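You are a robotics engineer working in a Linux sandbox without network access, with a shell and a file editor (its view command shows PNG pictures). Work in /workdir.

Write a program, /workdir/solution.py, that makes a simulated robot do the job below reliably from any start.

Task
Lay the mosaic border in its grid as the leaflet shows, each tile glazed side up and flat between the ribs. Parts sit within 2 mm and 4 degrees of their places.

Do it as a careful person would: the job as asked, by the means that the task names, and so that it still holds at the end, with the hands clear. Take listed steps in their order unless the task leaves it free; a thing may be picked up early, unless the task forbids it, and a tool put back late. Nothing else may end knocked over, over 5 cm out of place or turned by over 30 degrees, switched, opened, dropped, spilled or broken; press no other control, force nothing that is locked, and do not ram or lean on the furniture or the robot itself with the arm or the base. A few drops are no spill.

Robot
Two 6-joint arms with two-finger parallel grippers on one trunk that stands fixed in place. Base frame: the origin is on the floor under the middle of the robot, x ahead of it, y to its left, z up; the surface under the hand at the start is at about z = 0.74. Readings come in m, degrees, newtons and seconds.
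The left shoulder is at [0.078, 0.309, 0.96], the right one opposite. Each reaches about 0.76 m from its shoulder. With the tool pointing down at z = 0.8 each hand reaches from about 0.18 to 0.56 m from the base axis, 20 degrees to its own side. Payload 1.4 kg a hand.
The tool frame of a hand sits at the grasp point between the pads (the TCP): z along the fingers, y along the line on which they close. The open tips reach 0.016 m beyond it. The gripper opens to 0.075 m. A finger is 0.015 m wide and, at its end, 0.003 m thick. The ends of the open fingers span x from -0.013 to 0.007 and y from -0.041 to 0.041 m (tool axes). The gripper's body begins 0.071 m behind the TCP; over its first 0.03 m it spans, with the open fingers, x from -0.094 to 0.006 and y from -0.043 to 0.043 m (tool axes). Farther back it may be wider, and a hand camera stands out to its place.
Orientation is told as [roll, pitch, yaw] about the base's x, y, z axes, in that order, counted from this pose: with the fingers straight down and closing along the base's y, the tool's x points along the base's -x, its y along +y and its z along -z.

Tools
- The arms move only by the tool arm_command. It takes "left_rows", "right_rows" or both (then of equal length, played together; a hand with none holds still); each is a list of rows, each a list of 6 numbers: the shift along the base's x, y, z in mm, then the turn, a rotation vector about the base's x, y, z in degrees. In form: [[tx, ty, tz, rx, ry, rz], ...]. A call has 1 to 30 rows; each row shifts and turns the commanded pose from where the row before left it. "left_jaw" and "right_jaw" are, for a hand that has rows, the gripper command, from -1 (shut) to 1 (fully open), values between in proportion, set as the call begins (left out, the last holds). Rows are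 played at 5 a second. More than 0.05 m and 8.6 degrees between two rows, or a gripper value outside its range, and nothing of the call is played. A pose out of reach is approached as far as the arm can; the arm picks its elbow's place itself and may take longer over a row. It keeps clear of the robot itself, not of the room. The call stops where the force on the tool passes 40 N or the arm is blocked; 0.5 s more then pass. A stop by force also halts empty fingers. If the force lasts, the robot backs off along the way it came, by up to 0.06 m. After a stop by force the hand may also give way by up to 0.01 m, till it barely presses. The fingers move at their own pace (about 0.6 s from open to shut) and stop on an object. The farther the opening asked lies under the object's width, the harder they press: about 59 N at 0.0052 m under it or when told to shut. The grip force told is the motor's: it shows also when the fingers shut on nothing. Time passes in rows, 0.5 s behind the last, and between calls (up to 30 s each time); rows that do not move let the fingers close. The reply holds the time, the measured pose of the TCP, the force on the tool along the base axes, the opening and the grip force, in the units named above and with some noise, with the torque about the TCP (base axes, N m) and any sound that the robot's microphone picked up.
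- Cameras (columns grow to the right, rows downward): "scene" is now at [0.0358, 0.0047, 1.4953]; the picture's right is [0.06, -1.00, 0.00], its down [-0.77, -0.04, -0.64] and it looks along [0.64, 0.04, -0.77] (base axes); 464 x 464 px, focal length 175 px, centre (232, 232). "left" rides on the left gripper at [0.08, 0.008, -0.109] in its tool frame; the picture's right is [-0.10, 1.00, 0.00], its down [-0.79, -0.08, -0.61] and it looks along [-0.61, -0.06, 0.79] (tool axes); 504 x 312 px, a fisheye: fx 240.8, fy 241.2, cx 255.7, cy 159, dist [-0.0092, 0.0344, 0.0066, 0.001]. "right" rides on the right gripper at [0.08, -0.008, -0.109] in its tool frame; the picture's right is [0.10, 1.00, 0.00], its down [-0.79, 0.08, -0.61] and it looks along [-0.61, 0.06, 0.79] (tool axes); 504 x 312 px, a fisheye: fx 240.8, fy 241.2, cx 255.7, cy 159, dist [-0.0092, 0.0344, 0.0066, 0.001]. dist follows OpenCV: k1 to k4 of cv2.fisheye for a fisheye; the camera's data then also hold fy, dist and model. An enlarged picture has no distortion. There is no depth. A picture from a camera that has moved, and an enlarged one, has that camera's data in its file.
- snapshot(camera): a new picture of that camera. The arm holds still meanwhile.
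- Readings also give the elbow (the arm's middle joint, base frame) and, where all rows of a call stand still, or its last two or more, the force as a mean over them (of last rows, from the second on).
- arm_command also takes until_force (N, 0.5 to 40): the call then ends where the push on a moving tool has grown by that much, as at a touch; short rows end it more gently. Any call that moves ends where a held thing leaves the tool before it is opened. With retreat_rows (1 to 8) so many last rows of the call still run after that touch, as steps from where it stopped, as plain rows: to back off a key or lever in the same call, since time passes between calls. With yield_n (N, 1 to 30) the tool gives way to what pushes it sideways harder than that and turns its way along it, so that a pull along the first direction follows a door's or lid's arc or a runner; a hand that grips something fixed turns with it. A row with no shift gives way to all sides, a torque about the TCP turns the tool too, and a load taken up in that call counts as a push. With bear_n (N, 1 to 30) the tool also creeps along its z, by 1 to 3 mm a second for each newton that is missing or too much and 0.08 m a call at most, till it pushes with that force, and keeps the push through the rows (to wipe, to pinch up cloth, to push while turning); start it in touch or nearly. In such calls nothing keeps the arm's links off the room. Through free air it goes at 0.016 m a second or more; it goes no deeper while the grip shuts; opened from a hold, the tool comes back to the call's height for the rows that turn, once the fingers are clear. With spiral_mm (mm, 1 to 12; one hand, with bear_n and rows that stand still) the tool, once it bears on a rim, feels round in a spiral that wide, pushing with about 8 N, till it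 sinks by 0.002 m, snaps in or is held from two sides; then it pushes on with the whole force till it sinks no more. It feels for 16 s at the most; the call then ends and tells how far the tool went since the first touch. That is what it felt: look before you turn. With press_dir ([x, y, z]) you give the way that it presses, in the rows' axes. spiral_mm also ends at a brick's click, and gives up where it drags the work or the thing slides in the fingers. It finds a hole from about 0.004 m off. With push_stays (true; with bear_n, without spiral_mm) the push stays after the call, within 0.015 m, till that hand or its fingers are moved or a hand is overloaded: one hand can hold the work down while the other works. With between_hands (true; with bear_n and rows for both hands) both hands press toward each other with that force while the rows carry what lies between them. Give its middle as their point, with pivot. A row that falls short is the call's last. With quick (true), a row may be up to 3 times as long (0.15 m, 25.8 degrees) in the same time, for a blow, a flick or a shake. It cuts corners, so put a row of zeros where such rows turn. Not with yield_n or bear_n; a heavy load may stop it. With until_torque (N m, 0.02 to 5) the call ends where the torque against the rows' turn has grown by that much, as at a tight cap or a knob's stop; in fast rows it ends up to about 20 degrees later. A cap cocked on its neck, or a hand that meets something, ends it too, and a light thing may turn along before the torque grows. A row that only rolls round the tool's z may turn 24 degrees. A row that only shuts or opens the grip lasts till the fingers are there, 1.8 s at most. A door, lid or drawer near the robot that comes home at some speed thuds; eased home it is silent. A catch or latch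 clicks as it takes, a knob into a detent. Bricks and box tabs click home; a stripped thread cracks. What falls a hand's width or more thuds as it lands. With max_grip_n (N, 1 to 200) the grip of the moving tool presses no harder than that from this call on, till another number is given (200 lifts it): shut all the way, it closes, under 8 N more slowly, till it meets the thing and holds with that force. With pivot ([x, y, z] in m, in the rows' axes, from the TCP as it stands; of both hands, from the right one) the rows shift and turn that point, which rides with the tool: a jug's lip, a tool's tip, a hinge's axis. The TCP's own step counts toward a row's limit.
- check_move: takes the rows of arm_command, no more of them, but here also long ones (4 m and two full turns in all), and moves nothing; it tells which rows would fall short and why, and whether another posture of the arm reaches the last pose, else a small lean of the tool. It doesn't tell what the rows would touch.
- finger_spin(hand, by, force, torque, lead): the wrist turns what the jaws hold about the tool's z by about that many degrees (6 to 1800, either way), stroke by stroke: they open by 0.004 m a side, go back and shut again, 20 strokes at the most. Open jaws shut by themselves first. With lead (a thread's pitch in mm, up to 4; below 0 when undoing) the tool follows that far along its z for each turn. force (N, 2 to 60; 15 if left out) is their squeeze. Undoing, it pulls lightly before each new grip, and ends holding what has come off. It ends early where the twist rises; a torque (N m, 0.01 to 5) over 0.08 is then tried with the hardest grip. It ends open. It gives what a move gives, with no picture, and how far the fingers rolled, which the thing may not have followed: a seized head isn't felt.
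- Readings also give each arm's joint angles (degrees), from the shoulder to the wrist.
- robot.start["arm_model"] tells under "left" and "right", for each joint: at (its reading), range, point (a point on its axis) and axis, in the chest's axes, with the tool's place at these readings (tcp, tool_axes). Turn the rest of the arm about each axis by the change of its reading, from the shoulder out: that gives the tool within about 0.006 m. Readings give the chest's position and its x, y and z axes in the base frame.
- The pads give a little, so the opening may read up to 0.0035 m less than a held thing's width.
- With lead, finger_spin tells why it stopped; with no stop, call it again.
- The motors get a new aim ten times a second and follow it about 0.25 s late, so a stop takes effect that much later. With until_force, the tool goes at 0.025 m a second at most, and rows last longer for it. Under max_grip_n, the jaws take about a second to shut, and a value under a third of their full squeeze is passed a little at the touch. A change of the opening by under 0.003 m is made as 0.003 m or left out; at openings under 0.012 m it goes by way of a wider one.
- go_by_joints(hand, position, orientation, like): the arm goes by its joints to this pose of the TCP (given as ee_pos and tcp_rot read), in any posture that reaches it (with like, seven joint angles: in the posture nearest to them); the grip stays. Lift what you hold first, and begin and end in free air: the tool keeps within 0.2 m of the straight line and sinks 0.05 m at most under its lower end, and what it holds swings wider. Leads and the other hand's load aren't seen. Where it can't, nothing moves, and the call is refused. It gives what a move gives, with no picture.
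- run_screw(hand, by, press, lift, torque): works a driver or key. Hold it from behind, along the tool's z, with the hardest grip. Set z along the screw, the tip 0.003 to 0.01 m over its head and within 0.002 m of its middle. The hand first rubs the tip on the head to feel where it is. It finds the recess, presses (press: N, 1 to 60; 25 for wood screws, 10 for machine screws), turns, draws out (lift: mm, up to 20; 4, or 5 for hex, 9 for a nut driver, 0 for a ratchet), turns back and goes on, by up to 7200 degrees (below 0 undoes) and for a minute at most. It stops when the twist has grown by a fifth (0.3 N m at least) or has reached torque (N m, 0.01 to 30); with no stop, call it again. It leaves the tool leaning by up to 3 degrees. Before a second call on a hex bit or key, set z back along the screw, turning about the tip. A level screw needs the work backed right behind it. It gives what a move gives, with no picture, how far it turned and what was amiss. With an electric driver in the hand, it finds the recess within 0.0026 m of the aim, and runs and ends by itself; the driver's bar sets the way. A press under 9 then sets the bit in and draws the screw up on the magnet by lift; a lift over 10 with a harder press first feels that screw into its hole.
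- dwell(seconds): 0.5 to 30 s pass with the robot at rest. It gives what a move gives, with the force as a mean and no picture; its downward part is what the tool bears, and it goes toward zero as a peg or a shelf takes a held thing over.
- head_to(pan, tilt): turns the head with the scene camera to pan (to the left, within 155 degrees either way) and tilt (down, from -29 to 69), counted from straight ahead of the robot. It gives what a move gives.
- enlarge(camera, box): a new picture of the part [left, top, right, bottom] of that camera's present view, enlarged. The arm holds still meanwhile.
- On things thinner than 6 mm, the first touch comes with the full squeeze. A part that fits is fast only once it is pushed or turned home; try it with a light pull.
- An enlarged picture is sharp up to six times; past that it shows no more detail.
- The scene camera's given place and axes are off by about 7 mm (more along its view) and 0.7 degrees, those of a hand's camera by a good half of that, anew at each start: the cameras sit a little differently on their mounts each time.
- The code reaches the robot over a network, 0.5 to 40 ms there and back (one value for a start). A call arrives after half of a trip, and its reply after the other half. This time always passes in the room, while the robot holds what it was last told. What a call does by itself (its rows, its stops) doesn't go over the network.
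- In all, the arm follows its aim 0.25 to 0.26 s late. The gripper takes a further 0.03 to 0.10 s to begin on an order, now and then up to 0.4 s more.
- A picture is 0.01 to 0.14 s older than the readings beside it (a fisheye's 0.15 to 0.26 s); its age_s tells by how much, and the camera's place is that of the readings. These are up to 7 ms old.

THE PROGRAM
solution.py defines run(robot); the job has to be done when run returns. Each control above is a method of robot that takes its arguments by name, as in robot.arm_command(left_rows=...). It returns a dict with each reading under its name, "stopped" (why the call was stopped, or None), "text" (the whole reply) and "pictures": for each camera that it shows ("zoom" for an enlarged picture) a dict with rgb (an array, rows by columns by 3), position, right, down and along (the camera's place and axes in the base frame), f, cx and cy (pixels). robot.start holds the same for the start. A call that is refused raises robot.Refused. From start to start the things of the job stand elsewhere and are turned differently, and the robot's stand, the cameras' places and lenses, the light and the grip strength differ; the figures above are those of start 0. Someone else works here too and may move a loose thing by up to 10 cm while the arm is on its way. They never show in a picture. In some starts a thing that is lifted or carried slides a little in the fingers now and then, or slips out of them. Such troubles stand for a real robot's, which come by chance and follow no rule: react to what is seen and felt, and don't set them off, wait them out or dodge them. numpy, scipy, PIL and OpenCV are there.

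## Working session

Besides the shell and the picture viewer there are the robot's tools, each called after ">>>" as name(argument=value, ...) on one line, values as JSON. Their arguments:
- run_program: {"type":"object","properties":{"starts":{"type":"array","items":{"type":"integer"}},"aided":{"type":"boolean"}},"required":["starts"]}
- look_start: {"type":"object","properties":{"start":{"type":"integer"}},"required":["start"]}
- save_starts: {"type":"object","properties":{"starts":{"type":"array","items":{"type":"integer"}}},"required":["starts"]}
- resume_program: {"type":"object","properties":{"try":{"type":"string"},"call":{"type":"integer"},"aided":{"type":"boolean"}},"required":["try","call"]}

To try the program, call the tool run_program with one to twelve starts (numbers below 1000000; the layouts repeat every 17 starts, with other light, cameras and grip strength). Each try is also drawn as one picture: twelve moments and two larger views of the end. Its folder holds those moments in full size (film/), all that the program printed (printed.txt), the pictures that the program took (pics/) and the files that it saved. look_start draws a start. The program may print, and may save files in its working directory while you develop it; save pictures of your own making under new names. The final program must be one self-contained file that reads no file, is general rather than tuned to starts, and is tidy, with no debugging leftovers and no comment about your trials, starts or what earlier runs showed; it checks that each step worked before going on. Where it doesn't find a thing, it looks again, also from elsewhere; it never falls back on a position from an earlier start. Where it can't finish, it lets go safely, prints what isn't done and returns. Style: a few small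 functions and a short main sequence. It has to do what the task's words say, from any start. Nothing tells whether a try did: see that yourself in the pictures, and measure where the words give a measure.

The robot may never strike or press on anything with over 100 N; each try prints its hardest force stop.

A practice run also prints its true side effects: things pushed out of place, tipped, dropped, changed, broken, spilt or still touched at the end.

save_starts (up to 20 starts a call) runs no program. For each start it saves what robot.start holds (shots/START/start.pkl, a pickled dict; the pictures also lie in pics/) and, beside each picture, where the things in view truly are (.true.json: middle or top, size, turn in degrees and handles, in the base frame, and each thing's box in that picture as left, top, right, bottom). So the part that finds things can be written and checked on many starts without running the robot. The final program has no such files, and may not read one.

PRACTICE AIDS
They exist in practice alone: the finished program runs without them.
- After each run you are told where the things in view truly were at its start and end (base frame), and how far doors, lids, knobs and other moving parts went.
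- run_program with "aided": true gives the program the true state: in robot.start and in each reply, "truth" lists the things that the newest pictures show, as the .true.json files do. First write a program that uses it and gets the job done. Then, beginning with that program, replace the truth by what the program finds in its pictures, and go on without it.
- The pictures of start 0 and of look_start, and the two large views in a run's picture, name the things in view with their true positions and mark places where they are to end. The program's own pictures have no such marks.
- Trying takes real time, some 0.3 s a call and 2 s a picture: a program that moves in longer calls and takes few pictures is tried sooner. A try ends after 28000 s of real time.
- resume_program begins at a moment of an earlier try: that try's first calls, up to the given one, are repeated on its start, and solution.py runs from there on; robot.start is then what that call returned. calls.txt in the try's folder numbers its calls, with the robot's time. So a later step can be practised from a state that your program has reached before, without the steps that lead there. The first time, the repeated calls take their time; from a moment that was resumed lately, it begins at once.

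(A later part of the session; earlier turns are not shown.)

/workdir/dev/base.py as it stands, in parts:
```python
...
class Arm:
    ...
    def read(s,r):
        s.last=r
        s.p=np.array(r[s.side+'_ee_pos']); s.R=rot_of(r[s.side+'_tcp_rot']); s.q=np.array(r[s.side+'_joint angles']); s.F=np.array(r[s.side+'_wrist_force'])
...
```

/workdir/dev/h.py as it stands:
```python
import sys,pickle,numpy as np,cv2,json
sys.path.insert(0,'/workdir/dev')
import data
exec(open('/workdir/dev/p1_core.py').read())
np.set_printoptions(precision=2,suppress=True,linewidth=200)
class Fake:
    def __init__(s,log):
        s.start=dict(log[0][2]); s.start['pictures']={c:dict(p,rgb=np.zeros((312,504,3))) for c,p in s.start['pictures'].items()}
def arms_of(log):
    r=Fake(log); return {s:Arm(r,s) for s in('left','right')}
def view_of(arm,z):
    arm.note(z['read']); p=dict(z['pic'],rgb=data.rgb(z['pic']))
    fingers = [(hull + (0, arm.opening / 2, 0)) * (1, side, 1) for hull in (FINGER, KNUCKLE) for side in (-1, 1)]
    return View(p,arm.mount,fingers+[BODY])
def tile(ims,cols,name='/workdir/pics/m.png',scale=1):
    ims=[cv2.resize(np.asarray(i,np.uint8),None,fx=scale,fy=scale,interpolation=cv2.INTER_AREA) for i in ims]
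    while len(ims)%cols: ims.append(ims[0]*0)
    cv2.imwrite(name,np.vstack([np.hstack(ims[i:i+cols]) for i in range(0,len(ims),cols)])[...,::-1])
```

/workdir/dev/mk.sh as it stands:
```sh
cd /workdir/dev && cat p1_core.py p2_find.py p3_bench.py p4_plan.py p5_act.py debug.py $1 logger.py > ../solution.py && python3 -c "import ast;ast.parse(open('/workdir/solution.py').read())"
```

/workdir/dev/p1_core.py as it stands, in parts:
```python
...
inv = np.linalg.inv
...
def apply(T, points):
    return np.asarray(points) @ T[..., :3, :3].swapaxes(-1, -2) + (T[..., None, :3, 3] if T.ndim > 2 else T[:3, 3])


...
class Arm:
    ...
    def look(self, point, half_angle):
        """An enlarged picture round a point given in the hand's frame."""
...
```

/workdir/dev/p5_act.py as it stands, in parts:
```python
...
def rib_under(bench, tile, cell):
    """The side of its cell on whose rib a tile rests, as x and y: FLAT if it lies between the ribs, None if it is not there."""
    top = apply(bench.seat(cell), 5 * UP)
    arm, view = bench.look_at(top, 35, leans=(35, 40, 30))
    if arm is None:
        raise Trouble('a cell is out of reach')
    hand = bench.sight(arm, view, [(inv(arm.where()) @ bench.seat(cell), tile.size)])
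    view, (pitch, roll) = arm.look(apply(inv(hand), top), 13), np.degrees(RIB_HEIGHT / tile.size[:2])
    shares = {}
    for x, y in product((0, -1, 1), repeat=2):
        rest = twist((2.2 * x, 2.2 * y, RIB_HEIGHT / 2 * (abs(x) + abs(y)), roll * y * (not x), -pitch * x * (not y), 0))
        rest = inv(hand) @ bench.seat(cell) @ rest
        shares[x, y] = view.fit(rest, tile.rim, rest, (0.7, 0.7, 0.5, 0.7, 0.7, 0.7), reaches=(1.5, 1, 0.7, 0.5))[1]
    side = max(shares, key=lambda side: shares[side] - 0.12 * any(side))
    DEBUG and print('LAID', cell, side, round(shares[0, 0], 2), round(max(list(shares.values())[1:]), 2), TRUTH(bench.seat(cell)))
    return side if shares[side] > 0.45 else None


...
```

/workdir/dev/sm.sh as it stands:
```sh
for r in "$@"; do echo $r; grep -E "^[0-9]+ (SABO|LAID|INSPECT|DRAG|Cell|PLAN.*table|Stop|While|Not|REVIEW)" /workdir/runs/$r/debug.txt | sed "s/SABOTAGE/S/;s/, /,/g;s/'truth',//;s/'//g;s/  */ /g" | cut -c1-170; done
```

```bash
cd /workdir/dev && python3 - <<'E'
s=open('p5_act.py').read()
s=s.replace("arm.look(apply(inv(hand), top), 13)","arm.look(apply(inv(hand), top), 18)")
s=s.replace("reaches=(1.5, 1, 0.7, 0.5))[1]","reaches=(1.5, 1, 0.8))[1]")
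s=s.replace("shares[side] - 0.12 * any(side)","shares[side] - 0.14 * any(side)")
open('p5_act.py','w').write(s)
E
for f in sab1.py sab2.py sab3.py; do echo "## $f"; cat $f; done; bash mk.sh
```

```text
## sab1.py
_set_in=set_in;_k=[0]
_OFF=[(2.2,0,0),(0,2.2,0),(-2.2,0,0),(0,-2.2,0),(1.8,1.8,0),(-2,0,0),(0,-2.5,0),(2.5,0,0),(-1.8,-1.8,0),(0,2,0),(2,0,0),(0,0,4),(0,-2,0),(-2.5,0,0),(0,2.2,0)]
def set_in(bench,arm,cell):
    global RELEASE
    o=_OFF[(_k[0]+3*(bench.mat[1,3]>50))%15];_k[0]+=1
    RELEASE=pose((o[0],o[1],11),o[2]);print('SABOTAGE',cell,o)
    _set_in(bench,arm,cell)
## sab2.py
_set_in=set_in;_k=[0];_rng=np.random.default_rng(5);_notes=[]
def set_in(bench,arm,cell):
    global RELEASE
    if not _k[0]: _rng.random(int(abs(bench.mat[1,3])))
    _k[0]+=1;a=np.radians(45*_rng.integers(8));r=_rng.uniform(2.1,2.8)
    o=(r*np.cos(a),r*np.sin(a),_rng.normal()*1.2)
    RELEASE=pose((o[0],o[1],11),o[2]);print('SABOTAGE',cell,np.round(o,1))
    _set_in(bench,arm,cell)
def _truth(bench,cell):
    tr=_L[0].log[-1][2]['truth'];g=[q for q in tr if 'grid' in q['name']][0]
    G=pose((g['centre'][0]*1000,g['centre'][1]*1000,759),g['yaw']+90)@pose((3.4,0,0));S=G@CELLS[cell][1]
    q=min([q for q in tr if 'tile' in q['name']],key=lambda q:np.linalg.norm(np.multiply(q['centre'],1000)-S[:3,3]))
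    return apply(inv(S),np.multiply(q['centre'],1000)),q,g['centre']
def drag(bench, top, step):
    arm, target = bench.reach(top, 0, range(5, FETCHING_LEAN + 1, 5), (0, 25, 50))
    bench.travel(arm, moved(target, 25 * UP))
    arm.jaws(0)
    arm.go(moved(target, 7 * UP), speed=6, rest=2)
    arm.touch_down()
    start=arm.read;out=[]
    for _ in range(6):
        arm.shift(3*unit(step), speed=1.5, rest=2);out.append(gap(start,arm.read)[:3].round(1).tolist())
        if gap(start,arm.read)[:3]@unit(step)>np.linalg.norm(step): break
    print('DRAG', step, gap(target,start)[:3]*0+gap(target, arm.where())[:3],out)
def ease_in(bench, tile, cell):
    bench.loose.remove(tile)
    for attempt in range(4):
        spot=apply(bench.seat(cell),5*UP)
        for leans in ([30],[40]) if attempt==0 else ([35],):
            arm,view=bench.look_at(spot,35,leans=leans)
            if arm is None: print('LAID unreachable',cell,leans);continue
            c=len(_L[0].log)-1;believed=arm.where()
            try: hand=bench.sight(arm,view,3,[(inv(believed)@bench.seat(cell),tile.size)])
            except Trouble: hand=None;bench.grid_moved=False
            arm.look(apply(inv(believed if hand is None else hand),spot),13)
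            off,q,g=_truth(bench,cell)
            _notes.append(dict(call=c,cell=cell,side=arm.side,mount=arm.mount,gains=arm.gains,hand=hand,believed=believed,grid=bench.grid,size=tile.size,kind=tile.kind,boxes=bench.boxes(),off=off,truth=q,lean=leans[0]))
            _pk.dump(_notes,open('notes.pkl','wb'))
            print('LAID',cell,leans,off,q['yaw'],q['tilt'],g)
        if off[2]<0.7: break
        d=off[:2]*(abs(off[:2])>0.55*abs(off[:2]).max())
        drag(bench,apply(bench.seat(cell),7*UP),-4*unit(np.r_[d,0]))
    bench.laid[cell]=tile
## sab3.py
# drop tiles on purpose somewhere along the carry, and set some in off-centre
_set_in=set_in;_done=set();_rng=np.random.default_rng(11)
def set_in(bench,arm,cell):
    global RELEASE
    if not _done: _rng.random(int(abs(bench.mat[1,3])*7))
    first=cell not in _done;_done.add(cell);RELEASE=pose((0,0,11))
    if first and _rng.random()<0.6:
        tile=bench.held;goal=bench.seat(cell)@RELEASE@pose(yaw=90*round(heading(tile.pose)/90));end=moved(goal@inv(tile.pose),18*UP)
        bench.rise(arm);here=arm.where();f=min(1,_rng.uniform(0.15,1.15))
        bench.travel(arm,moved(here,f*gap(here,end)));arm.jaws(arm.opening+6);arm.jaws(0)
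        arm.look((0,0,0),30);print('SABOTAGE drop',cell,round(f,2),TRUTH(arm.where()))
        raise Trouble('dropped')
    if first and _rng.random()<0.6:
        a=np.radians(45*_rng.choice([0,0,0,1,7,2,6,4]));r=_rng.uniform(2.1,2.8);RELEASE=pose((r*np.cos(a),r*np.sin(a),11),_rng.normal());print('SABOTAGE off',cell,RELEASE[:2,3])
    _set_in(bench,arm,cell)
```

>>> run_program(starts=[300,301,302,303,304,305], aided=true)

```text
start 300: the program ran to its end; ended at 1199 s after 718 calls; force stops 0; side effects: none; picture: runs/028_start300/film.png
truly, at the start (base frame, m): mosaic grid middle [0.46, 0.13, 0.756], turned -90.0 degrees; square mosaic tile middle [0.505, -0.092, 0.754], turned -89.0 degrees; narrow mosaic tile middle [0.421, 0.434, 0.754], turned -92.0 degrees; square mosaic tile middle [0.589, -0.174, 0.754], turned -91.0 degrees; narrow mosaic tile middle [0.497, 0.353, 0.754], turned -87.0 degrees; square mosaic tile middle [0.58, 0.044, 0.754], turned 46.0 degrees; narrow mosaic tile middle [0.41, -0.175, 0.754], turned 32.0 degrees; square mosaic tile middle [0.505, -0.174, 0.754], turned -91.0 degrees; narrow mosaic tile middle [0.589, 0.352, 0.754], turned -90.0 degrees; square mosaic tile middle [0.505, 0.434, 0.754], turned -89.0 degrees; square mosaic tile middle [0.587, 0.23, 0.754], turned -94.0 degrees; narrow mosaic tile middle [0.421, -0.092, 0.754], turned -90.0 degrees; square mosaic tile middle [0.421, 0.352, 0.754], turned -92.0 degrees; narrow mosaic tile middle [0.594, 0.153, 0.754], turned 18.0 degrees; square mosaic tile middle [0.589, 0.434, 0.754], turned -93.0 degrees; square mosaic tile middle [0.589, -0.092, 0.754], turned -89.0 degrees
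truly, at the end (base frame, m): mosaic grid middle [0.46, 0.13, 0.756], turned -90.0 degrees; square mosaic tile middle [0.438, 0.13, 0.764], turned -90.0 degrees; narrow mosaic tile middle [0.489, 0.219, 0.764], turned -90.0 degrees; square mosaic tile middle [0.438, 0.258, 0.764], turned -90.0 degrees; narrow mosaic tile middle [0.489, 0.142, 0.764], turned -90.0 degrees; square mosaic tile middle [0.438, 0.054, 0.764], turned 90.0 degrees; narrow mosaic tile middle [0.489, 0.066, 0.764], turned 90.0 degrees; square mosaic tile middle [0.489, 0.028, 0.764], turned -90.0 degrees; narrow mosaic tile middle [0.488, -0.01, 0.764], turned -90.0 degrees; square mosaic tile middle [0.489, 0.181, 0.764], turned -90.0 degrees; square mosaic tile middle [0.437, 0.206, 0.764], turned -90.0 degrees; narrow mosaic tile middle [0.438, 0.168, 0.764], turned -90.0 degrees; square mosaic tile middle [0.489, 0.258, 0.764], turned -90.0 degrees; narrow mosaic tile middle [0.437, 0.092, 0.764], turned 90.0 degrees; square mosaic tile middle [0.489, 0.105, 0.764], turned -90.0 degrees; square mosaic tile middle [0.438, 0.002, 0.764], turned -90.0 degrees
LEAFLET True
TILES 14 Counter({('square', 'green'): 2})
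The border is laid.

start 301: the program ran to its end; ended at 906 s after 573 calls; force stops 0; side effects: none; picture: runs/028_start301/film.png
truly, at the start (base frame, m): mosaic grid middle [0.46, -0.07, 0.756], turned -90.0 degrees; square mosaic tile middle [0.505, -0.292, 0.754], turned -89.0 degrees; narrow mosaic tile middle [0.421, 0.234, 0.754], turned -92.0 degrees; square mosaic tile middle [0.574, -0.387, 0.754], turned 74.0 degrees; narrow mosaic tile middle [0.505, 0.152, 0.754], turned -86.0 degrees; square mosaic tile middle [0.577, -0.153, 0.754], turned -117.0 degrees; narrow mosaic tile middle [0.421, -0.374, 0.754], turned -87.0 degrees; square mosaic tile middle [0.505, -0.374, 0.754], turned -91.0 degrees; narrow mosaic tile middle [0.589, 0.152, 0.754], turned -90.0 degrees; square mosaic tile middle [0.505, 0.234, 0.754], turned -89.0 degrees; square mosaic tile middle [0.577, 0.039, 0.754], turned -9.0 degrees; narrow mosaic tile middle [0.421, -0.292, 0.754], turned -90.0 degrees; square mosaic tile middle [0.421, 0.152, 0.754], turned -92.0 degrees; narrow mosaic tile middle [0.587, -0.07, 0.754], turned -87.0 degrees; square mosaic tile middle [0.589, 0.234, 0.754], turned -93.0 degrees; square mosaic tile middle [0.589, -0.292, 0.754], turned -89.0 degrees
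truly, at the end (base frame, m): mosaic grid middle [0.46, -0.07, 0.756], turned -90.0 degrees; square mosaic tile middle [0.438, -0.07, 0.764], turned -90.0 degrees; narrow mosaic tile middle [0.489, 0.019, 0.764], turned -90.0 degrees; square mosaic tile middle [0.438, 0.057, 0.764], turned 90.0 degrees; narrow mosaic tile middle [0.488, -0.057, 0.764], turned -90.0 degrees; square mosaic tile middle [0.488, -0.096, 0.764], turned -90.0 degrees; narrow mosaic tile middle [0.489, -0.134, 0.764], turned -90.0 degrees; square mosaic tile middle [0.489, -0.172, 0.764], turned -90.0 degrees; narrow mosaic tile middle [0.489, -0.21, 0.764], turned -90.0 degrees; square mosaic tile middle [0.489, -0.019, 0.764], turned -90.0 degrees; square mosaic tile middle [0.438, 0.007, 0.764], turned 0.0 degrees; narrow mosaic tile middle [0.437, -0.032, 0.764], turned -90.0 degrees; square mosaic tile middle [0.489, 0.058, 0.764], turned -90.0 degrees; narrow mosaic tile middle [0.438, -0.109, 0.764], turned -90.0 degrees; square mosaic tile middle [0.438, -0.146, 0.764], turned -90.0 degrees; square mosaic tile middle [0.438, -0.198, 0.764], turned -90.0 degrees
LEAFLET True
TILES 15 Counter()
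The border is laid.

start 302: the program ran to its end; ended at 1078 s after 658 calls; force stops 1, the hardest at 40 N; side effects: none; picture: runs/028_start302/film.png
truly, at the start (base frame, m): mosaic grid middle [0.46, 0.03, 0.756], turned -90.0 degrees; square mosaic tile middle [0.495, -0.208, 0.754], turned -104.0 degrees; narrow mosaic tile middle [0.421, 0.334, 0.754], turned -92.0 degrees; square mosaic tile middle [0.589, -0.274, 0.754], turned -91.0 degrees; narrow mosaic tile middle [0.505, 0.252, 0.754], turned -86.0 degrees; square mosaic tile middle [0.587, -0.07, 0.754], turned -87.0 degrees; narrow mosaic tile middle [0.421, -0.274, 0.754], turned -87.0 degrees; square mosaic tile middle [0.505, -0.274, 0.754], turned -91.0 degrees; narrow mosaic tile middle [0.589, 0.252, 0.754], turned -90.0 degrees; square mosaic tile middle [0.505, 0.334, 0.754], turned -89.0 degrees; square mosaic tile middle [0.587, 0.13, 0.754], turned -94.0 degrees; narrow mosaic tile middle [0.421, -0.192, 0.754], turned -90.0 degrees; square mosaic tile middle [0.421, 0.252, 0.754], turned -92.0 degrees; narrow mosaic tile middle [0.587, 0.03, 0.754], turned -87.0 degrees; square mosaic tile middle [0.589, 0.334, 0.754], turned -93.0 degrees; square mosaic tile middle [0.589, -0.192, 0.754], turned -89.0 degrees
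truly, at the end (base frame, m): mosaic grid middle [0.46, 0.03, 0.756], turned -90.0 degrees; square mosaic tile middle [0.438, 0.03, 0.764], turned -90.0 degrees; narrow mosaic tile middle [0.489, 0.119, 0.764], turned -89.0 degrees; square mosaic tile middle [0.438, 0.158, 0.764], turned -89.0 degrees; narrow mosaic tile middle [0.489, 0.042, 0.764], turned -90.0 degrees; square mosaic tile middle [0.489, 0.004, 0.764], turned -90.0 degrees; narrow mosaic tile middle [0.489, -0.033, 0.764], turned -90.0 degrees; square mosaic tile middle [0.489, -0.072, 0.764], turned -90.0 degrees; narrow mosaic tile middle [0.489, -0.11, 0.764], turned -90.0 degrees; square mosaic tile middle [0.489, 0.081, 0.764], turned -89.0 degrees; square mosaic tile middle [0.438, 0.107, 0.764], turned -90.0 degrees; narrow mosaic tile middle [0.438, 0.068, 0.764], turned -90.0 degrees; square mosaic tile middle [0.489, 0.158, 0.764], turned -90.0 degrees; narrow mosaic tile middle [0.438, -0.008, 0.764], turned -90.0 degrees; square mosaic tile middle [0.438, -0.047, 0.764], turned -90.0 degrees; square mosaic tile middle [0.438, -0.098, 0.764], turned -90.0 degrees
LEAFLET True
TILES 13 Counter({('square', 'red'): 1, ('narrow', 'black'): 1})
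The border is laid.

start 303: the program ran to its end; ended at 1105 s after 666 calls; force stops 0; side effects: none; picture: runs/028_start303/film.png
truly, at the start (base frame, m): mosaic grid middle [0.46, 0.08, 0.756], turned -90.0 degrees; square mosaic tile middle [0.515, -0.151, 0.754], turned 151.0 degrees; narrow mosaic tile middle [0.415, 0.402, 0.754], turned 81.0 degrees; square mosaic tile middle [0.601, -0.206, 0.754], turned 93.0 degrees; narrow mosaic tile middle [0.513, 0.32, 0.754], turned -144.0 degrees; square mosaic tile middle [0.588, -0.004, 0.754], turned -100.0 degrees; narrow mosaic tile middle [0.421, -0.224, 0.754], turned -87.0 degrees; square mosaic tile middle [0.505, -0.224, 0.754], turned -91.0 degrees; narrow mosaic tile middle [0.589, 0.302, 0.754], turned -90.0 degrees; square mosaic tile middle [0.505, 0.384, 0.754], turned -89.0 degrees; square mosaic tile middle [0.587, 0.18, 0.754], turned -94.0 degrees; narrow mosaic tile middle [0.421, -0.142, 0.754], turned -90.0 degrees; square mosaic tile middle [0.421, 0.302, 0.754], turned -92.0 degrees; narrow mosaic tile middle [0.587, 0.08, 0.754], turned -87.0 degrees; square mosaic tile middle [0.6, 0.397, 0.754], turned 62.0 degrees; square mosaic tile middle [0.589, -0.142, 0.754], turned -89.0 degrees
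truly, at the end (base frame, m): mosaic grid middle [0.46, 0.08, 0.756], turned -90.0 degrees; square mosaic tile middle [0.437, 0.08, 0.764], turned 180.0 degrees; narrow mosaic tile middle [0.489, 0.169, 0.764], turned 90.0 degrees; square mosaic tile middle [0.438, 0.207, 0.764], turned 90.0 degrees; narrow mosaic tile middle [0.488, 0.093, 0.764], turned -90.0 degrees; square mosaic tile middle [0.438, 0.003, 0.764], turned -90.0 degrees; narrow mosaic tile middle [0.489, 0.016, 0.764], turned -90.0 degrees; square mosaic tile middle [0.489, -0.022, 0.764], turned -90.0 degrees; narrow mosaic tile middle [0.489, -0.06, 0.764], turned -90.0 degrees; square mosaic tile middle [0.489, 0.13, 0.764], turned -90.0 degrees; square mosaic tile middle [0.438, 0.157, 0.764], turned -89.0 degrees; narrow mosaic tile middle [0.438, 0.118, 0.764], turned -90.0 degrees; square mosaic tile middle [0.488, 0.207, 0.764], turned -90.0 degrees; narrow mosaic tile middle [0.438, 0.041, 0.764], turned -90.0 degrees; square mosaic tile middle [0.489, 0.054, 0.764], turned 90.0 degrees; square mosaic tile middle [0.438, -0.048, 0.764], turned -90.0 degrees
LEAFLET True
TILES 13 Counter({('square', 'yellow'): 1, ('square', 'red'): 1, ('narrow', 'black'): 1})
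The border is laid.

start 304: the program ran to its end; ended at 811 s after 506 calls; force stops 0; side effects: none; picture: runs/028_start304/film.png
truly, at the start (base frame, m): mosaic grid middle [0.46, -0.07, 0.756], turned -90.0 degrees; square mosaic tile middle [0.505, -0.292, 0.754], turned -89.0 degrees; narrow mosaic tile middle [0.421, 0.234, 0.754], turned -92.0 degrees; square mosaic tile middle [0.589, -0.374, 0.754], turned -91.0 degrees; narrow mosaic tile middle [0.51, 0.171, 0.754], turned -114.0 degrees; square mosaic tile middle [0.587, -0.17, 0.754], turned -87.0 degrees; narrow mosaic tile middle [0.441, -0.381, 0.754], turned -163.0 degrees; square mosaic tile middle [0.505, -0.374, 0.754], turned -91.0 degrees; narrow mosaic tile middle [0.589, 0.152, 0.754], turned -90.0 degrees; square mosaic tile middle [0.505, 0.234, 0.754], turned -89.0 degrees; square mosaic tile middle [0.573, 0.019, 0.754], turned 61.0 degrees; narrow mosaic tile middle [0.421, -0.292, 0.754], turned -90.0 degrees; square mosaic tile middle [0.421, 0.152, 0.754], turned -92.0 degrees; narrow mosaic tile middle [0.581, -0.055, 0.754], turned 32.0 degrees; square mosaic tile middle [0.589, 0.234, 0.754], turned -93.0 degrees; square mosaic tile middle [0.589, -0.292, 0.754], turned -89.0 degrees
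truly, at the end (base frame, m): mosaic grid middle [0.46, -0.07, 0.756], turned -90.0 degrees; square mosaic tile middle [0.438, -0.07, 0.764], turned -90.0 degrees; narrow mosaic tile middle [0.488, 0.019, 0.764], turned -90.0 degrees; square mosaic tile middle [0.438, 0.058, 0.764], turned -90.0 degrees; narrow mosaic tile middle [0.489, -0.058, 0.764], turned -90.0 degrees; square mosaic tile middle [0.489, -0.096, 0.764], turned -90.0 degrees; narrow mosaic tile middle [0.489, -0.134, 0.764], turned -90.0 degrees; square mosaic tile middle [0.489, -0.172, 0.764], turned -90.0 degrees; square mosaic tile middle [0.488, -0.019, 0.764], turned -90.0 degrees; square mosaic tile middle [0.438, 0.006, 0.764], turned 90.0 degrees; narrow mosaic tile middle [0.438, -0.032, 0.764], turned -90.0 degrees; square mosaic tile middle [0.489, 0.057, 0.764], turned -90.0 degrees; narrow mosaic tile middle [0.437, -0.108, 0.764], turned -90.0 degrees; square mosaic tile middle [0.438, -0.146, 0.764], turned -90.0 degrees; square mosaic tile middle [0.438, -0.197, 0.764], turned -90.0 degrees; mosaic board middle [0.505, -0.07, 0.744], turned -90.0 degrees
LEAFLET True
TILES 15 Counter()
The border is laid.

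start 305: the program ran to its end; ended at 869 s after 545 calls; force stops 0; side effects: none; picture: runs/028_start305/film.png
truly, at the start (base frame, m): mosaic grid middle [0.462, 0.024, 0.756], turned -88.0 degrees; square mosaic tile middle [0.514, -0.196, 0.754], turned -87.0 degrees; narrow mosaic tile middle [0.413, 0.327, 0.754], turned -90.0 degrees; square mosaic tile middle [0.601, -0.276, 0.754], turned -89.0 degrees; narrow mosaic tile middle [0.495, 0.264, 0.754], turned 19.0 degrees; square mosaic tile middle [0.592, -0.072, 0.754], turned -85.0 degrees; narrow mosaic tile middle [0.433, -0.281, 0.754], turned -85.0 degrees; square mosaic tile middle [0.517, -0.278, 0.754], turned -89.0 degrees; narrow mosaic tile middle [0.579, 0.26, 0.754], turned 8.0 degrees; square mosaic tile middle [0.497, 0.329, 0.754], turned -87.0 degrees; square mosaic tile middle [0.586, 0.128, 0.754], turned -92.0 degrees; narrow mosaic tile middle [0.449, -0.191, 0.754], turned 122.0 degrees; square mosaic tile middle [0.416, 0.245, 0.754], turned -90.0 degrees; narrow mosaic tile middle [0.589, 0.028, 0.754], turned -85.0 degrees; square mosaic tile middle [0.59, 0.348, 0.754], turned -87.0 degrees; square mosaic tile middle [0.598, -0.194, 0.754], turned -87.0 degrees
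truly, at the end (base frame, m): mosaic grid middle [0.462, 0.024, 0.756], turned -88.0 degrees; square mosaic tile middle [0.44, 0.023, 0.764], turned -88.0 degrees; narrow mosaic tile middle [0.488, 0.114, 0.764], turned -88.0 degrees; square mosaic tile middle [0.435, 0.151, 0.764], turned -88.0 degrees; narrow mosaic tile middle [0.491, 0.038, 0.764], turned 92.0 degrees; square mosaic tile middle [0.492, -0.001, 0.764], turned -88.0 degrees; narrow mosaic tile middle [0.493, -0.039, 0.764], turned -88.0 degrees; square mosaic tile middle [0.495, -0.077, 0.764], turned -88.0 degrees; narrow mosaic tile middle [0.495, -0.115, 0.764], turned -89.0 degrees; square mosaic tile middle [0.49, 0.076, 0.764], turned -88.0 degrees; square mosaic tile middle [0.438, 0.1, 0.764], turned -88.0 degrees; narrow mosaic tile middle [0.439, 0.062, 0.764], turned 92.0 degrees; square mosaic tile middle [0.487, 0.152, 0.764], turned -88.0 degrees; narrow mosaic tile middle [0.442, -0.015, 0.764], turned -88.0 degrees; square mosaic tile middle [0.442, -0.053, 0.764], turned -88.0 degrees; square mosaic tile middle [0.444, -0.104, 0.764], turned -88.0 degrees
LEAFLET True
TILES 15 Counter()
The border is laid.
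```

```bash
cd /workdir/dev && bash sm.sh 028_start30{0,1,2,3,4,5} | cut -c1-150
```

```text
028_start300
81 INSPECT (square,green) [ 590.72 -188.78 753.66 -0.64 -0.77 0.01] [0.84,0.53] 0.93 False ([0.589,-0.174,0.754],-91.0,0)
98 INSPECT (narrow,green) [590.11 340.54 754.13 -0.33 1.3 0.29] [0.57,0.9] 0.82 False ([0.589,0.352,0.754],-90.0,0)
120 INSPECT (square,green) [506.38 423.86 753.65 0.64 0.04 -88.07] [0.81] 0.93 False ([0.505,0.434,0.754],-89.0,0)
152 LAID 0 (0,0) 0.85 0.44 ([0.488,0.258,0.764],-90.0,0)
187 LAID 1 (0,0) 0.88 0.85 ([0.489,0.219,0.764],-90.0,0)
214 LAID 2 (0,0) 0.9 0.47 ([0.489,0.181,0.764],-90.0,0)
237 LAID 3 (0,0) 0.96 0.53 ([0.488,0.142,0.764],-90.0,0)
270 LAID 4 (0,0) 0.9 0.5 ([0.488,0.105,0.764],-90.0,0)
270 PLAN 5 (narrow,yellow) table right [ 405.68 -189.33 749.04 1.41 -4.87 32.28] -5.0
319 LAID 5 (0,0) 0.84 0.48 ([0.488,0.066,0.764],90.0,0)
357 LAID 6 (0,0) 0.8 0.55 ([0.489,0.028,0.764],-90.0,0)
389 LAID 7 (0,0) 0.98 0.51 ([0.488,-0.01,0.764],-90.0,0)
389 PLAN 8 (square,green) table right [ 587.97 -188.78 748.66 0. -25. 0.01] -5.0
440 LAID 8 (0,0) 0.94 0.51 ([0.438,0.258,0.764],-90.0,0)
471 LAID 9 (0,0) 0.93 0.5 ([0.437,0.206,0.764],-90.0,0)
498 LAID 10 (0,0) 0.93 0.53 ([0.437,0.168,0.764],-90.0,0)
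498 PLAN 11 (square,yellow) table right [ 503.41 -108.7 747.36 0.23 -15. 1.76] -5.0
552 LAID 11 (0,0) 0.94 0.49 ([0.438,0.13,0.764],-90.0,0)
552 PLAN 12 (narrow,black) table left [595.23 142.6 748.31 4.89 -29.73 18.27] -5.0
603 LAID 12 (0,0) 0.88 0.46 ([0.437,0.092,0.764],90.0,0)
603 PLAN 13 (square,red) table left [581.64 33.27 748.15 -11.23 -28.57 -41.91] -5.0
651 LAID 13 (0,0) 0.97 0.52 ([0.438,0.054,0.764],90.0,0)
651 PLAN 14 (square,yellow) table right [ 592.81 -103.6 747.87 0.61 -35. 1.95] -5.0
710 LAID 14 (0,0) 0.86 0.44 ([0.438,0.002,0.764],-90.0,0)
028_start301
70 LAID 0 (0,0) 0.94 0.52 ([0.489,0.058,0.764],-90.0,0)
99 LAID 1 (0,0) 0.86 0.49 ([0.489,0.019,0.764],-90.0,0)
134 LAID 2 (0,0) 0.83 0.48 ([0.489,-0.018,0.764],-90.0,0)
134 PLAN 3 (narrow,brown) table left [502.1 155.66 748.22 0.23 -5. 5.37] -5.0
178 LAID 3 (0,0) 0.86 0.61 ([0.488,-0.057,0.764],-90.0,0)
209 LAID 4 (0,0) 0.81 0.53 ([0.488,-0.096,0.764],-90.0,0)
231 LAID 5 (0,0) 0.91 0.6 ([0.489,-0.134,0.764],-90.0,0)
257 LAID 6 (0,0) 0.98 0.49 ([0.489,-0.172,0.764],-90.0,0)
257 PLAN 7 (narrow,green) table left [588.31 158.95 749.23 0.35 -25. 1.58] -5.0
303 LAID 7 (0,0) 0.81 0.54 ([0.489,-0.21,0.764],-90.0,0)
318 Cell 9: the tile slid in the fingers
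351 LAID 8 (0,0) 0.88 0.54 ([0.437,0.057,0.764],90.0,0)
351 PLAN 9 (square,brown) table left [579.76 47.73 748.5 -1.82 -29.96 -6.81] -5.0
356 Cell 10: a tile is not where it was
364 INSPECT (square,brown) [570.89 131.64 752.88 0.23 0.36 -2.72] [0.89] 0.89 False ([0.566,0.129,0.754],-4.0,0)
390 LAID 9 (0,0) 0.92 0.46 ([0.438,0.007,0.764],0.0,0)
418 LAID 10 (0,0) 0.91 0.55 ([0.437,-0.032,0.764],-90.0,0)
445 LAID 11 (0,0) 0.92 0.51 ([0.437,-0.07,0.764],-90.0,0)
445 PLAN 12 (narrow,black) table right [597.32 -68.15 748.83 1.33 -34.98 4.23] -5.0
487 LAID 12 (0,0) 0.93 0.52 ([0.438,-0.109,0.764],-90.0,0)
487 PLAN 13 (square,red) table left [586.27 240.2 747.9 -0.34 -20. -1.9 ] -5.0
534 LAID 13 (0,0) 0.97 0.52 ([0.438,-0.146,0.764],-90.0,0)
565 LAID 14 (0,0) 0.92 0.51 ([0.438,-0.198,0.764],-90.0,0)
028_start302
68 INSPECT (square,red) [585.38 -73.17 753.95 -0.29 0.21 2.02] [0.87] 0.93 False ([0.587,-0.07,0.754],-87.0,0)
90 INSPECT (narrow,black) [585.25 28.64 755.06 0.16 0.72 1.09] [0.78] 0.91 False ([0.587,0.03,0.754],-87.0,0)
115 LAID 0 (0,0) 0.77 0.43 ([0.489,0.158,0.764],-90.0,0)
142 LAID 1 (0,0) 0.8 0.78 ([0.489,0.119,0.764],-89.0,0)
167 LAID 2 (0,0) 0.93 0.42 ([0.489,0.081,0.764],-89.0,0)
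202 LAID 3 (0,0) 0.89 0.45 ([0.489,0.042,0.764],-90.0,0)
240 LAID 4 (0,0) 0.86 0.44 ([0.489,0.004,0.764],-90.0,0)
253 Cell 6: stopped in row 1 (right hand): the force on the tool passed its limit at 40 N (the readings are from after the stop); the commanded pose i
261 INSPECT (narrow,yellow) [ 412.28 -277.27 752.49 -0.29 0.86 1.9 ] [0.86] 0.96 False ([0.422,-0.275,0.754],-87.0,0)
298 LAID 5 (0,0) 0.88 0.47 ([0.489,-0.033,0.764],-90.0,0)
324 LAID 6 (0,0) 0.88 0.5 ([0.489,-0.072,0.764],-90.0,0)
324 PLAN 7 (narrow,green) table left [583.42 252.3 748.68 -0.19 -20. -1.08] -5.0
374 LAID 7 (0,0) 0.76 0.45 ([0.489,-0.11,0.764],-90.0,0)
374 PLAN 8 (square,green) table right [ 575.67 -279.84 748.27 -0.2 -15. -1.51] -5.0
429 LAID 8 (0,0) 0.9 0.44 ([0.438,0.158,0.764],-89.0,0)
460 LAID 9 (0,0) 0.89 0.44 ([0.437,0.107,0.764],-90.0,0)
497 LAID 10 (0,0) 0.89 0.51 ([0.438,0.068,0.764],-90.0,0)
528 LAID 11 (0,0) 0.88 0.52 ([0.437,0.03,0.764],-90.0,0)
528 PLAN 12 (narrow,black) table left [585.05 28.64 750.06 0.38 -40. 1.04] -5.0
580 LAID 12 (0,0) 0.93 0.51 ([0.438,-0.008,0.764],-90.0,0)
618 LAID 13 (0,0) 0.9 0.43 ([0.438,-0.047,0.764],-90.0,0)
649 LAID 14 (0,0) 0.95 0.51 ([0.438,-0.098,0.764],-90.0,0)
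028_start303
53 INSPECT (square,yellow) [ 502.28 -155.06 751.48 -0.93 -0.97 -119.6 ] [0.67] 0.93 False ([0.515,-0.151,0.754],151.0,0)
55 INSPECT (narrow,red) [ 408.07 -143.88 752.54 -0.4 -0.51 0.2 ] [0.84,0.41] 0.88 False ([0.421,-0.142,0.754],-90.0,0)
69 INSPECT (square,red) [577.39 -11.53 753.62 0.53 0.15 79.03] [0.09,0.63] 0.89 False ([0.588,-0.004,0.754],-100.0,0)
75 INSPECT (narrow,black) [387.9 46.77 767.67 -0.31 1.03 -90.39] [0.38] 0.75 True ([0.421,-0.142,0.754],-90.0,0)
98 INSPECT (narrow,black) [579.29 73.93 754.43 0.34 -0.26 2.71] [0.86] 0.87 False ([0.587,0.08,0.754],-87.0,0)
122 INSPECT (narrow,red) [408.89 400.13 754.78 0.6 0.9 -10.12] [0.91] 0.95 False ([0.415,0.402,0.754],81.0,0)
143 LAID 0 (0,0) 0.83 0.43 ([0.488,0.207,0.764],-90.0,0)
170 LAID 1 (0,0) 0.9 0.54 ([0.488,0.169,0.764],90.0,0)
201 LAID 2 (0,0) 0.78 0.49 ([0.489,0.131,0.764],-90.0,0)
224 LAID 3 (0,0) 0.67 0.56 ([0.488,0.093,0.764],-90.0,0)
253 LAID 4 (0,0) 0.8 0.47 ([0.488,0.054,0.764],90.0,0)
287 LAID 5 (0,0) 0.82 0.62 ([0.489,0.016,0.764],-90.0,0)
313 LAID 6 (0,0) 0.75 0.51 ([0.489,-0.022,0.764],-90.0,0)
313 PLAN 7 (narrow,green) table left [577.18 300.36 748.33 -0.11 -20. -0.61] -5.0
359 LAID 7 (0,0) 0.73 0.37 ([0.489,-0.06,0.764],-90.0,0)
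359 PLAN 8 (square,green) table right [ 581.55 -215.05 747.87 0.58 -25. 2.62] -5.0
396 Cell 9: the tile slid in the fingers
429 LAID 8 (0,0) 0.96 0.56 ([0.437,0.208,0.764],90.0,0)
456 LAID 9 (0,0) 0.87 0.52 ([0.438,0.157,0.764],-89.0,0)
456 PLAN 10 (narrow,red) table right [ 401.92 -143.9 747.54 0.01 -5. 0.2 ] -5.0
504 LAID 10 (0,0) 0.92 0.55 ([0.438,0.118,0.764],-90.0,0)
534 LAID 11 (0,0) 0.79 0.51 ([0.437,0.08,0.764],180.0,0)
534 PLAN 12 (narrow,black) table left [578.24 73.88 749.43 0.83 -34.99 2.63] -5.0
584 LAID 12 (0,0) 0.92 0.56 ([0.438,0.041,0.764],-90.0,0)
584 PLAN 13 (square,red) table left [577.19 -11.49 748.62 -3.83 -39.88 -10.52] -5.0
629 LAID 13 (0,0) 0.86 0.5 ([0.438,0.003,0.764],-90.0,0)
657 LAID 14 (0,0) 0.93 0.49 ([0.438,-0.048,0.764],-90.0,0)
028_start304
77 LAID 0 (0,0) 0.93 0.45 ([0.489,0.057,0.764],-90.0,0)
104 LAID 1 (0,0) 0.92 0.55 ([0.488,0.019,0.764],-91.0,0)
128 LAID 2 (0,0) 0.8 0.45 ([0.488,-0.019,0.764],-90.0,0)
151 LAID 3 (0,0) 0.89 0.59 ([0.489,-0.058,0.764],-90.0,0)
177 LAID 4 (0,0) 0.97 0.56 ([0.489,-0.096,0.764],-90.0,0)
201 LAID 5 (0,0) 0.9 0.63 ([0.488,-0.134,0.764],-90.0,0)
224 LAID 6 (0,0) 0.96 0.53 ([0.489,-0.172,0.764],-90.0,0)
224 PLAN 7 (narrow,green) table left [606.46 127.39 749.04 -0.08 -20. -0.43] -5.0
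268 LAID 7 (0,0) 0.92 0.51 ([0.489,-0.21,0.764],-90.0,0)
294 LAID 8 (0,0) 0.83 0.57 ([0.488,0.019,0.764],-90.0,0)
326 LAID 9 (0,0) 0.85 0.46 ([0.488,-0.019,0.764],-90.0,0)
354 LAID 10 (0,0) 0.87 0.58 ([0.489,-0.058,0.764],-90.0,0)
378 LAID 11 (0,0) 0.92 0.5 ([0.489,-0.096,0.764],-90.0,0)
378 PLAN 12 (narrow,black) table right [598.48 -84.3 748.83 8.3 -29.22 30.97] -5.0
422 LAID 12 (0,0) 0.91 0.63 ([0.489,-0.134,0.764],-90.0,0)
422 PLAN 13 (square,red) table left [606.62 209.18 748.73 -0.51 -14.99 -3.84] -5.0
469 LAID 13 (0,0) 0.97 0.54 ([0.438,-0.146,0.764],-90.0,0)
498 LAID 14 (0,0) 1.0 0.52 ([0.438,-0.197,0.764],-90.0,0)
028_start305
71 LAID 0 (0,0) 0.93 0.51 ([0.486,0.152,0.764],-88.0,0)
94 LAID 1 (0,0) 0.77 0.83 ([0.488,0.114,0.764],-88.0,0)
123 LAID 2 (0,0) 0.93 0.5 ([0.489,0.076,0.764],-88.0,0)
148 LAID 3 (0,0) 0.89 0.58 ([0.49,0.037,0.764],92.0,0)
174 LAID 4 (0,0) 0.85 0.52 ([0.492,-0.001,0.764],-88.0,0)
197 LAID 5 (0,0) 0.89 0.53 ([0.493,-0.039,0.764],-88.0,0)
226 LAID 6 (0,0) 0.96 0.69 ([0.494,-0.077,0.764],-88.0,0)
226 PLAN 7 (narrow,green) table left [568.14 268.69 748.13 1.13 -19.98 6.4 ] -5.0
276 LAID 7 (0,0) 0.79 0.53 ([0.495,-0.115,0.764],-89.0,0)
276 PLAN 8 (square,green) table right [ 582.46 -270.91 749.29 0.11 -20. 0.62] -5.0
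312 Cell 9: the tile slid in the fingers
343 LAID 8 (0,0) 0.94 0.52 ([0.435,0.151,0.764],-88.0,0)
378 LAID 9 (0,0) 0.84 0.56 ([0.437,0.1,0.764],-88.0,0)
404 LAID 10 (0,0) 0.85 0.6 ([0.439,0.062,0.764],92.0,0)
431 LAID 11 (0,0) 0.94 0.5 ([0.44,0.023,0.764],-88.0,0)
431 PLAN 12 (narrow,black) table right [579.96 36.33 748.62 1.38 -39.98 3.8 ] -5.0
476 LAID 12 (0,0) 0.89 0.62 ([0.441,-0.015,0.764],-88.0,0)
508 LAID 13 (0,0) 0.85 0.57 ([0.442,-0.053,0.764],-88.0,0)
536 LAID 14 (0,0) 0.98 0.53 ([0.444,-0.104,0.764],-88.0,0)
```

View /workdir/runs/028_start304/film.png

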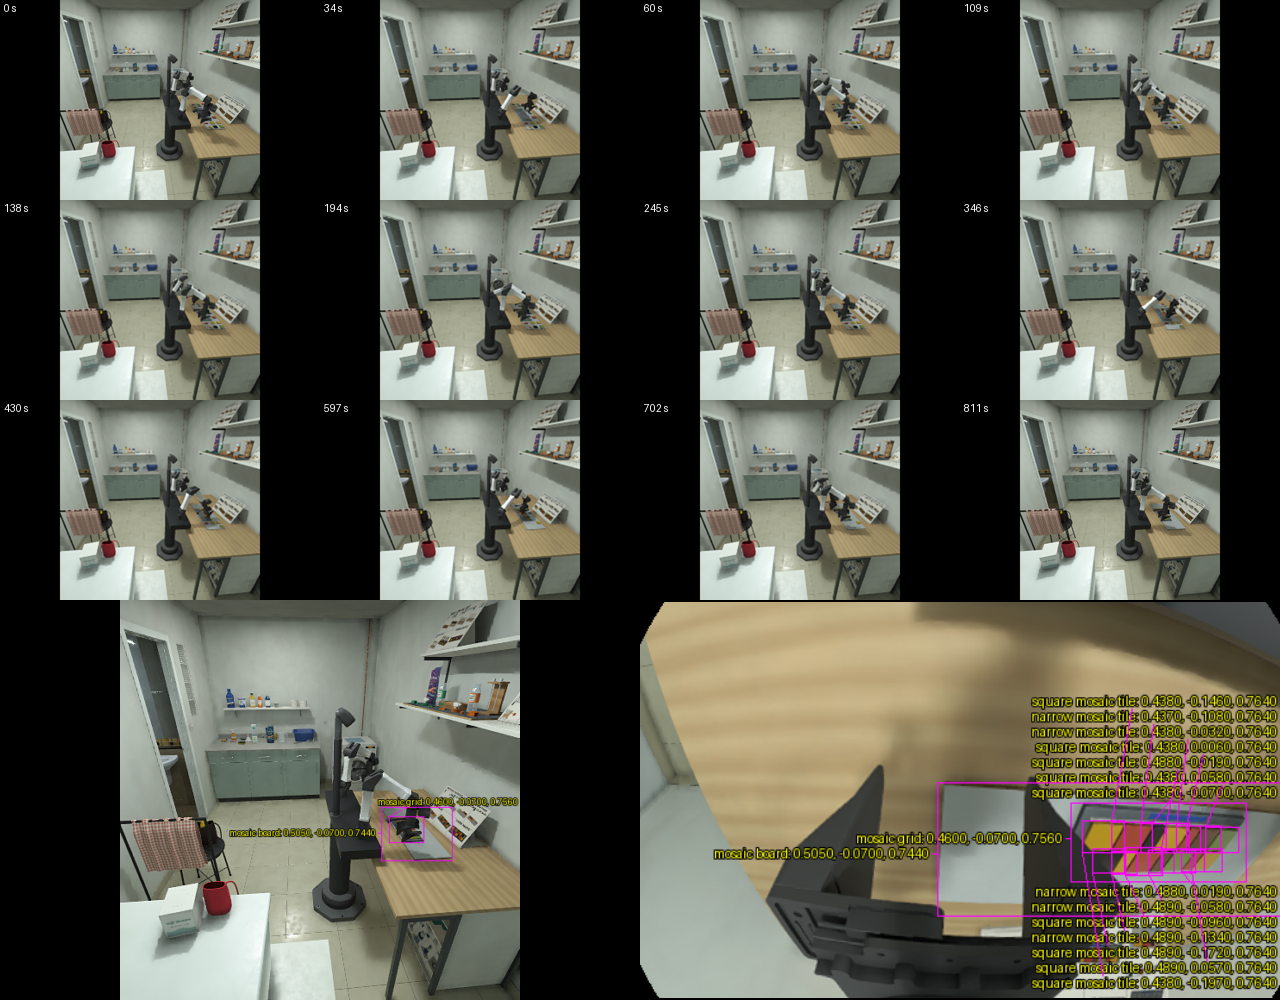

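```bash
cd /workdir/dev && awk '$1>=240 && $1<=262' ../runs/028_start302/debug.txt | cut -c1-400; cat cl.py; python3 cl.py 028_start302 240 256 | cut -c1-300
```

```text
240 LAID 4 (0, 0) 0.86 0.44 ('truth', [0.489, 0.004, 0.764], -90.0, 0)
240 PLAN 5 ('narrow', 'yellow') direct right [ 407.86 -273.6   748.98    0.23  -15.      1.74]
245    tile [-1.15 -0.76 -1.72 -0.01 -0.01 -0.06] 0.68 tips 28.4 yellow
245    steer 20 [-2.56 -3.02 -5.45 -0.02  0.03 -0.21]
247    tile [-0.22 -0.43 -1.75 -0.01 -0.01  0.21] 0.5 tips 23.9 yellow
247    steer 20 [ 0.84  0.21 -0.9  -0.05  0.02  0.3 ]
249    tile [ 0.32  1.21 -2.05  0.    0.04  0.32] 0.68 tips 4.4 yellow
249    steer 0 [ 0.84  1.08 -1.45  0.02 -0.23  0.05]
250    touch 0.1999999999999318
251    touch 2.000797619793616
252    touch 3.604807952848205
253 Cell 6: stopped in row 1 (right hand): the force on the tool passed its limit at 40 N (the readings are from after the stop); the commanded pose is now the measured one
259    glimpse ('narrow', 'yellow') [ 412.76 -277.45   -1.11] 1.46 1.0
261 INSPECT ('narrow', 'yellow') [ 412.28 -277.27  752.49   -0.29    0.86    1.9 ] [0.86] 0.96 False ('truth', [0.422, -0.275, 0.754], -87.0, 0)
261    glimpse ('narrow', 'red') [ 414.39 -193.47   -1.11] 0.97 0.0
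261    glimpse ('square', 'yellow') [ 582.24 -202.73   -1.11] 0.74 0.0
261    glimpse ('narrow', 'yellow') [ 483.84 -222.82  166.89] 0.58 0.0
261    glimpse ('square', 'black') [ 496.78 -277.08   -1.11] 0.5 0.0
261    glimpse ('square', 'green') [ 572.77 -278.56   -1.11] 0.28 0.0
261 PLAN 5 ('narrow', 'yellow') direct right [ 407.83 -277.42  747.49    0.25  -15.      1.89]
from h import *
# python3 cl.py RUN from to : the arm commands with readings
log=pickle.load(open(f'/workdir/runs/{sys.argv[1]}/log.pkl','rb'))
for i in range(int(sys.argv[2]),int(sys.argv[3])+1):
    n,k,r=log[i]
    if n!='arm_command': print(i,n);continue
    s=list(k)[0].split('_')[0];rows=np.array(k[s+'_rows'])
    print(i,s[0],len(rows),'sum',rows.sum(0).round(1),'jaw',round(k.get(s+'_jaw',9),2),'pos',np.multiply(r[s+'_ee_pos'],1000),'rot',r[s+'_tcp_rot'],'F',r[s+'_wrist_force'],'w',r[s+'_gripper_width'],r['stopped'] or '')
240 enlarge
241 r 2 sum [ 0.   0.  11.6  0.   0.   0. ] jaw 9 pos [453.3  23.1 835.4] rot [6.7, -37.0, -2.0] F [0.1, 0.1, -0.6] w 0.0748 
242 r 12 sum [ -31.7 -291.2  -25.8   -3.6   17.1    2.4] jaw 9 pos [ 422.  -270.1  814.3] rot [2.3, -20.4, 2.1] F [0.1, 0.2, 0.8] w 0.0748 
243 r 4 sum [0. 0. 0. 0. 0. 0.] jaw -0.03 pos [ 420.4 -269.4  813.6] rot [2.3, -20.3, 2.2] F [1.0, -0.4, -0.2] w 0.0368 
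244 r 10 sum [ -0.1  -0.  -10.1  -0.    0.   -0. ] jaw 9 pos [ 422.1 -269.6  802.1] rot [2.7, -20.3, 2.6] F [-0.5, 0.9, 1.2] w 0.0368 
245 enlarge
246 r 11 sum [-2.5 -3.3 -5.5 -0.   0.  -0.2] jaw 9 pos [ 418.6 -273.6  797.5] rot [2.7, -20.3, 2.3] F [-0.4, 0.7, 0.8] w 0.0368 
247 enlarge
248 r 11 sum [  0.7   0.3 -21.1  -0.1   0.    0.3] jaw 9 pos [ 418.8 -273.2  777.4] rot [2.6, -20.0, 2.9] F [0.1, 0.6, 0.8] w 0.0368 
249 enlarge
250 r 6 sum [ 0.  0. -6.  0.  0.  0.] jaw 9 pos [ 418.6 -273.1  771.6] rot [2.6, -20.0, 2.9] F [-1.5, -0.2, 4.0] w 0.0368 
251 r 4 sum [ 0.  0. -3.  0.  0.  0.] jaw 9 pos [ 418.3 -273.2  770.4] rot [2.5, -19.9, 2.9] F [-3.3, 0.6, 10.4] w 0.0368 
252 r 4 sum [ 0.  0. -3.  0.  0.  0.] jaw 9 pos [ 418.3 -273.2  769. ] rot [2.3, -19.6, 2.9] F [-4.5, 0.2, 19.7] w 0.0368 
253 r 4 sum [0. 0. 0. 0. 0. 0.] jaw -1.0 pos [ 419.6 -272.   771.3] rot [2.6, -19.7, 2.8] F [0.2, 1.8, 6.8] w 0.0312 stopped in row 1 (right hand): the force on the tool passed its limit at 40 N (the readings are from after the stop); the commanded pose is now the measured one
254 r 3 sum [0. 0. 0. 0. 0. 0.] jaw 9 pos [ 419.6 -272.1  771.3] rot [2.6, -19.7, 2.8] F [1.1, 0.3, 6.1] w 0.0312 
255 r 4 sum [0. 0. 0. 0. 0. 0.] jaw 0.05 pos [ 419.6 -269.8  771.2] rot [3.1, -19.8, 2.7] F [0.1, 0.9, 7.1] w 0.0392 
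256 r 6 sum [ 0.   0.  58.7  0.   0.   0. ] jaw 9 pos [ 416.5 -272.6  826.5] rot [2.6, -19.7, 2.8] F [0.6, -0.4, 0.7] w 0.0392 
```

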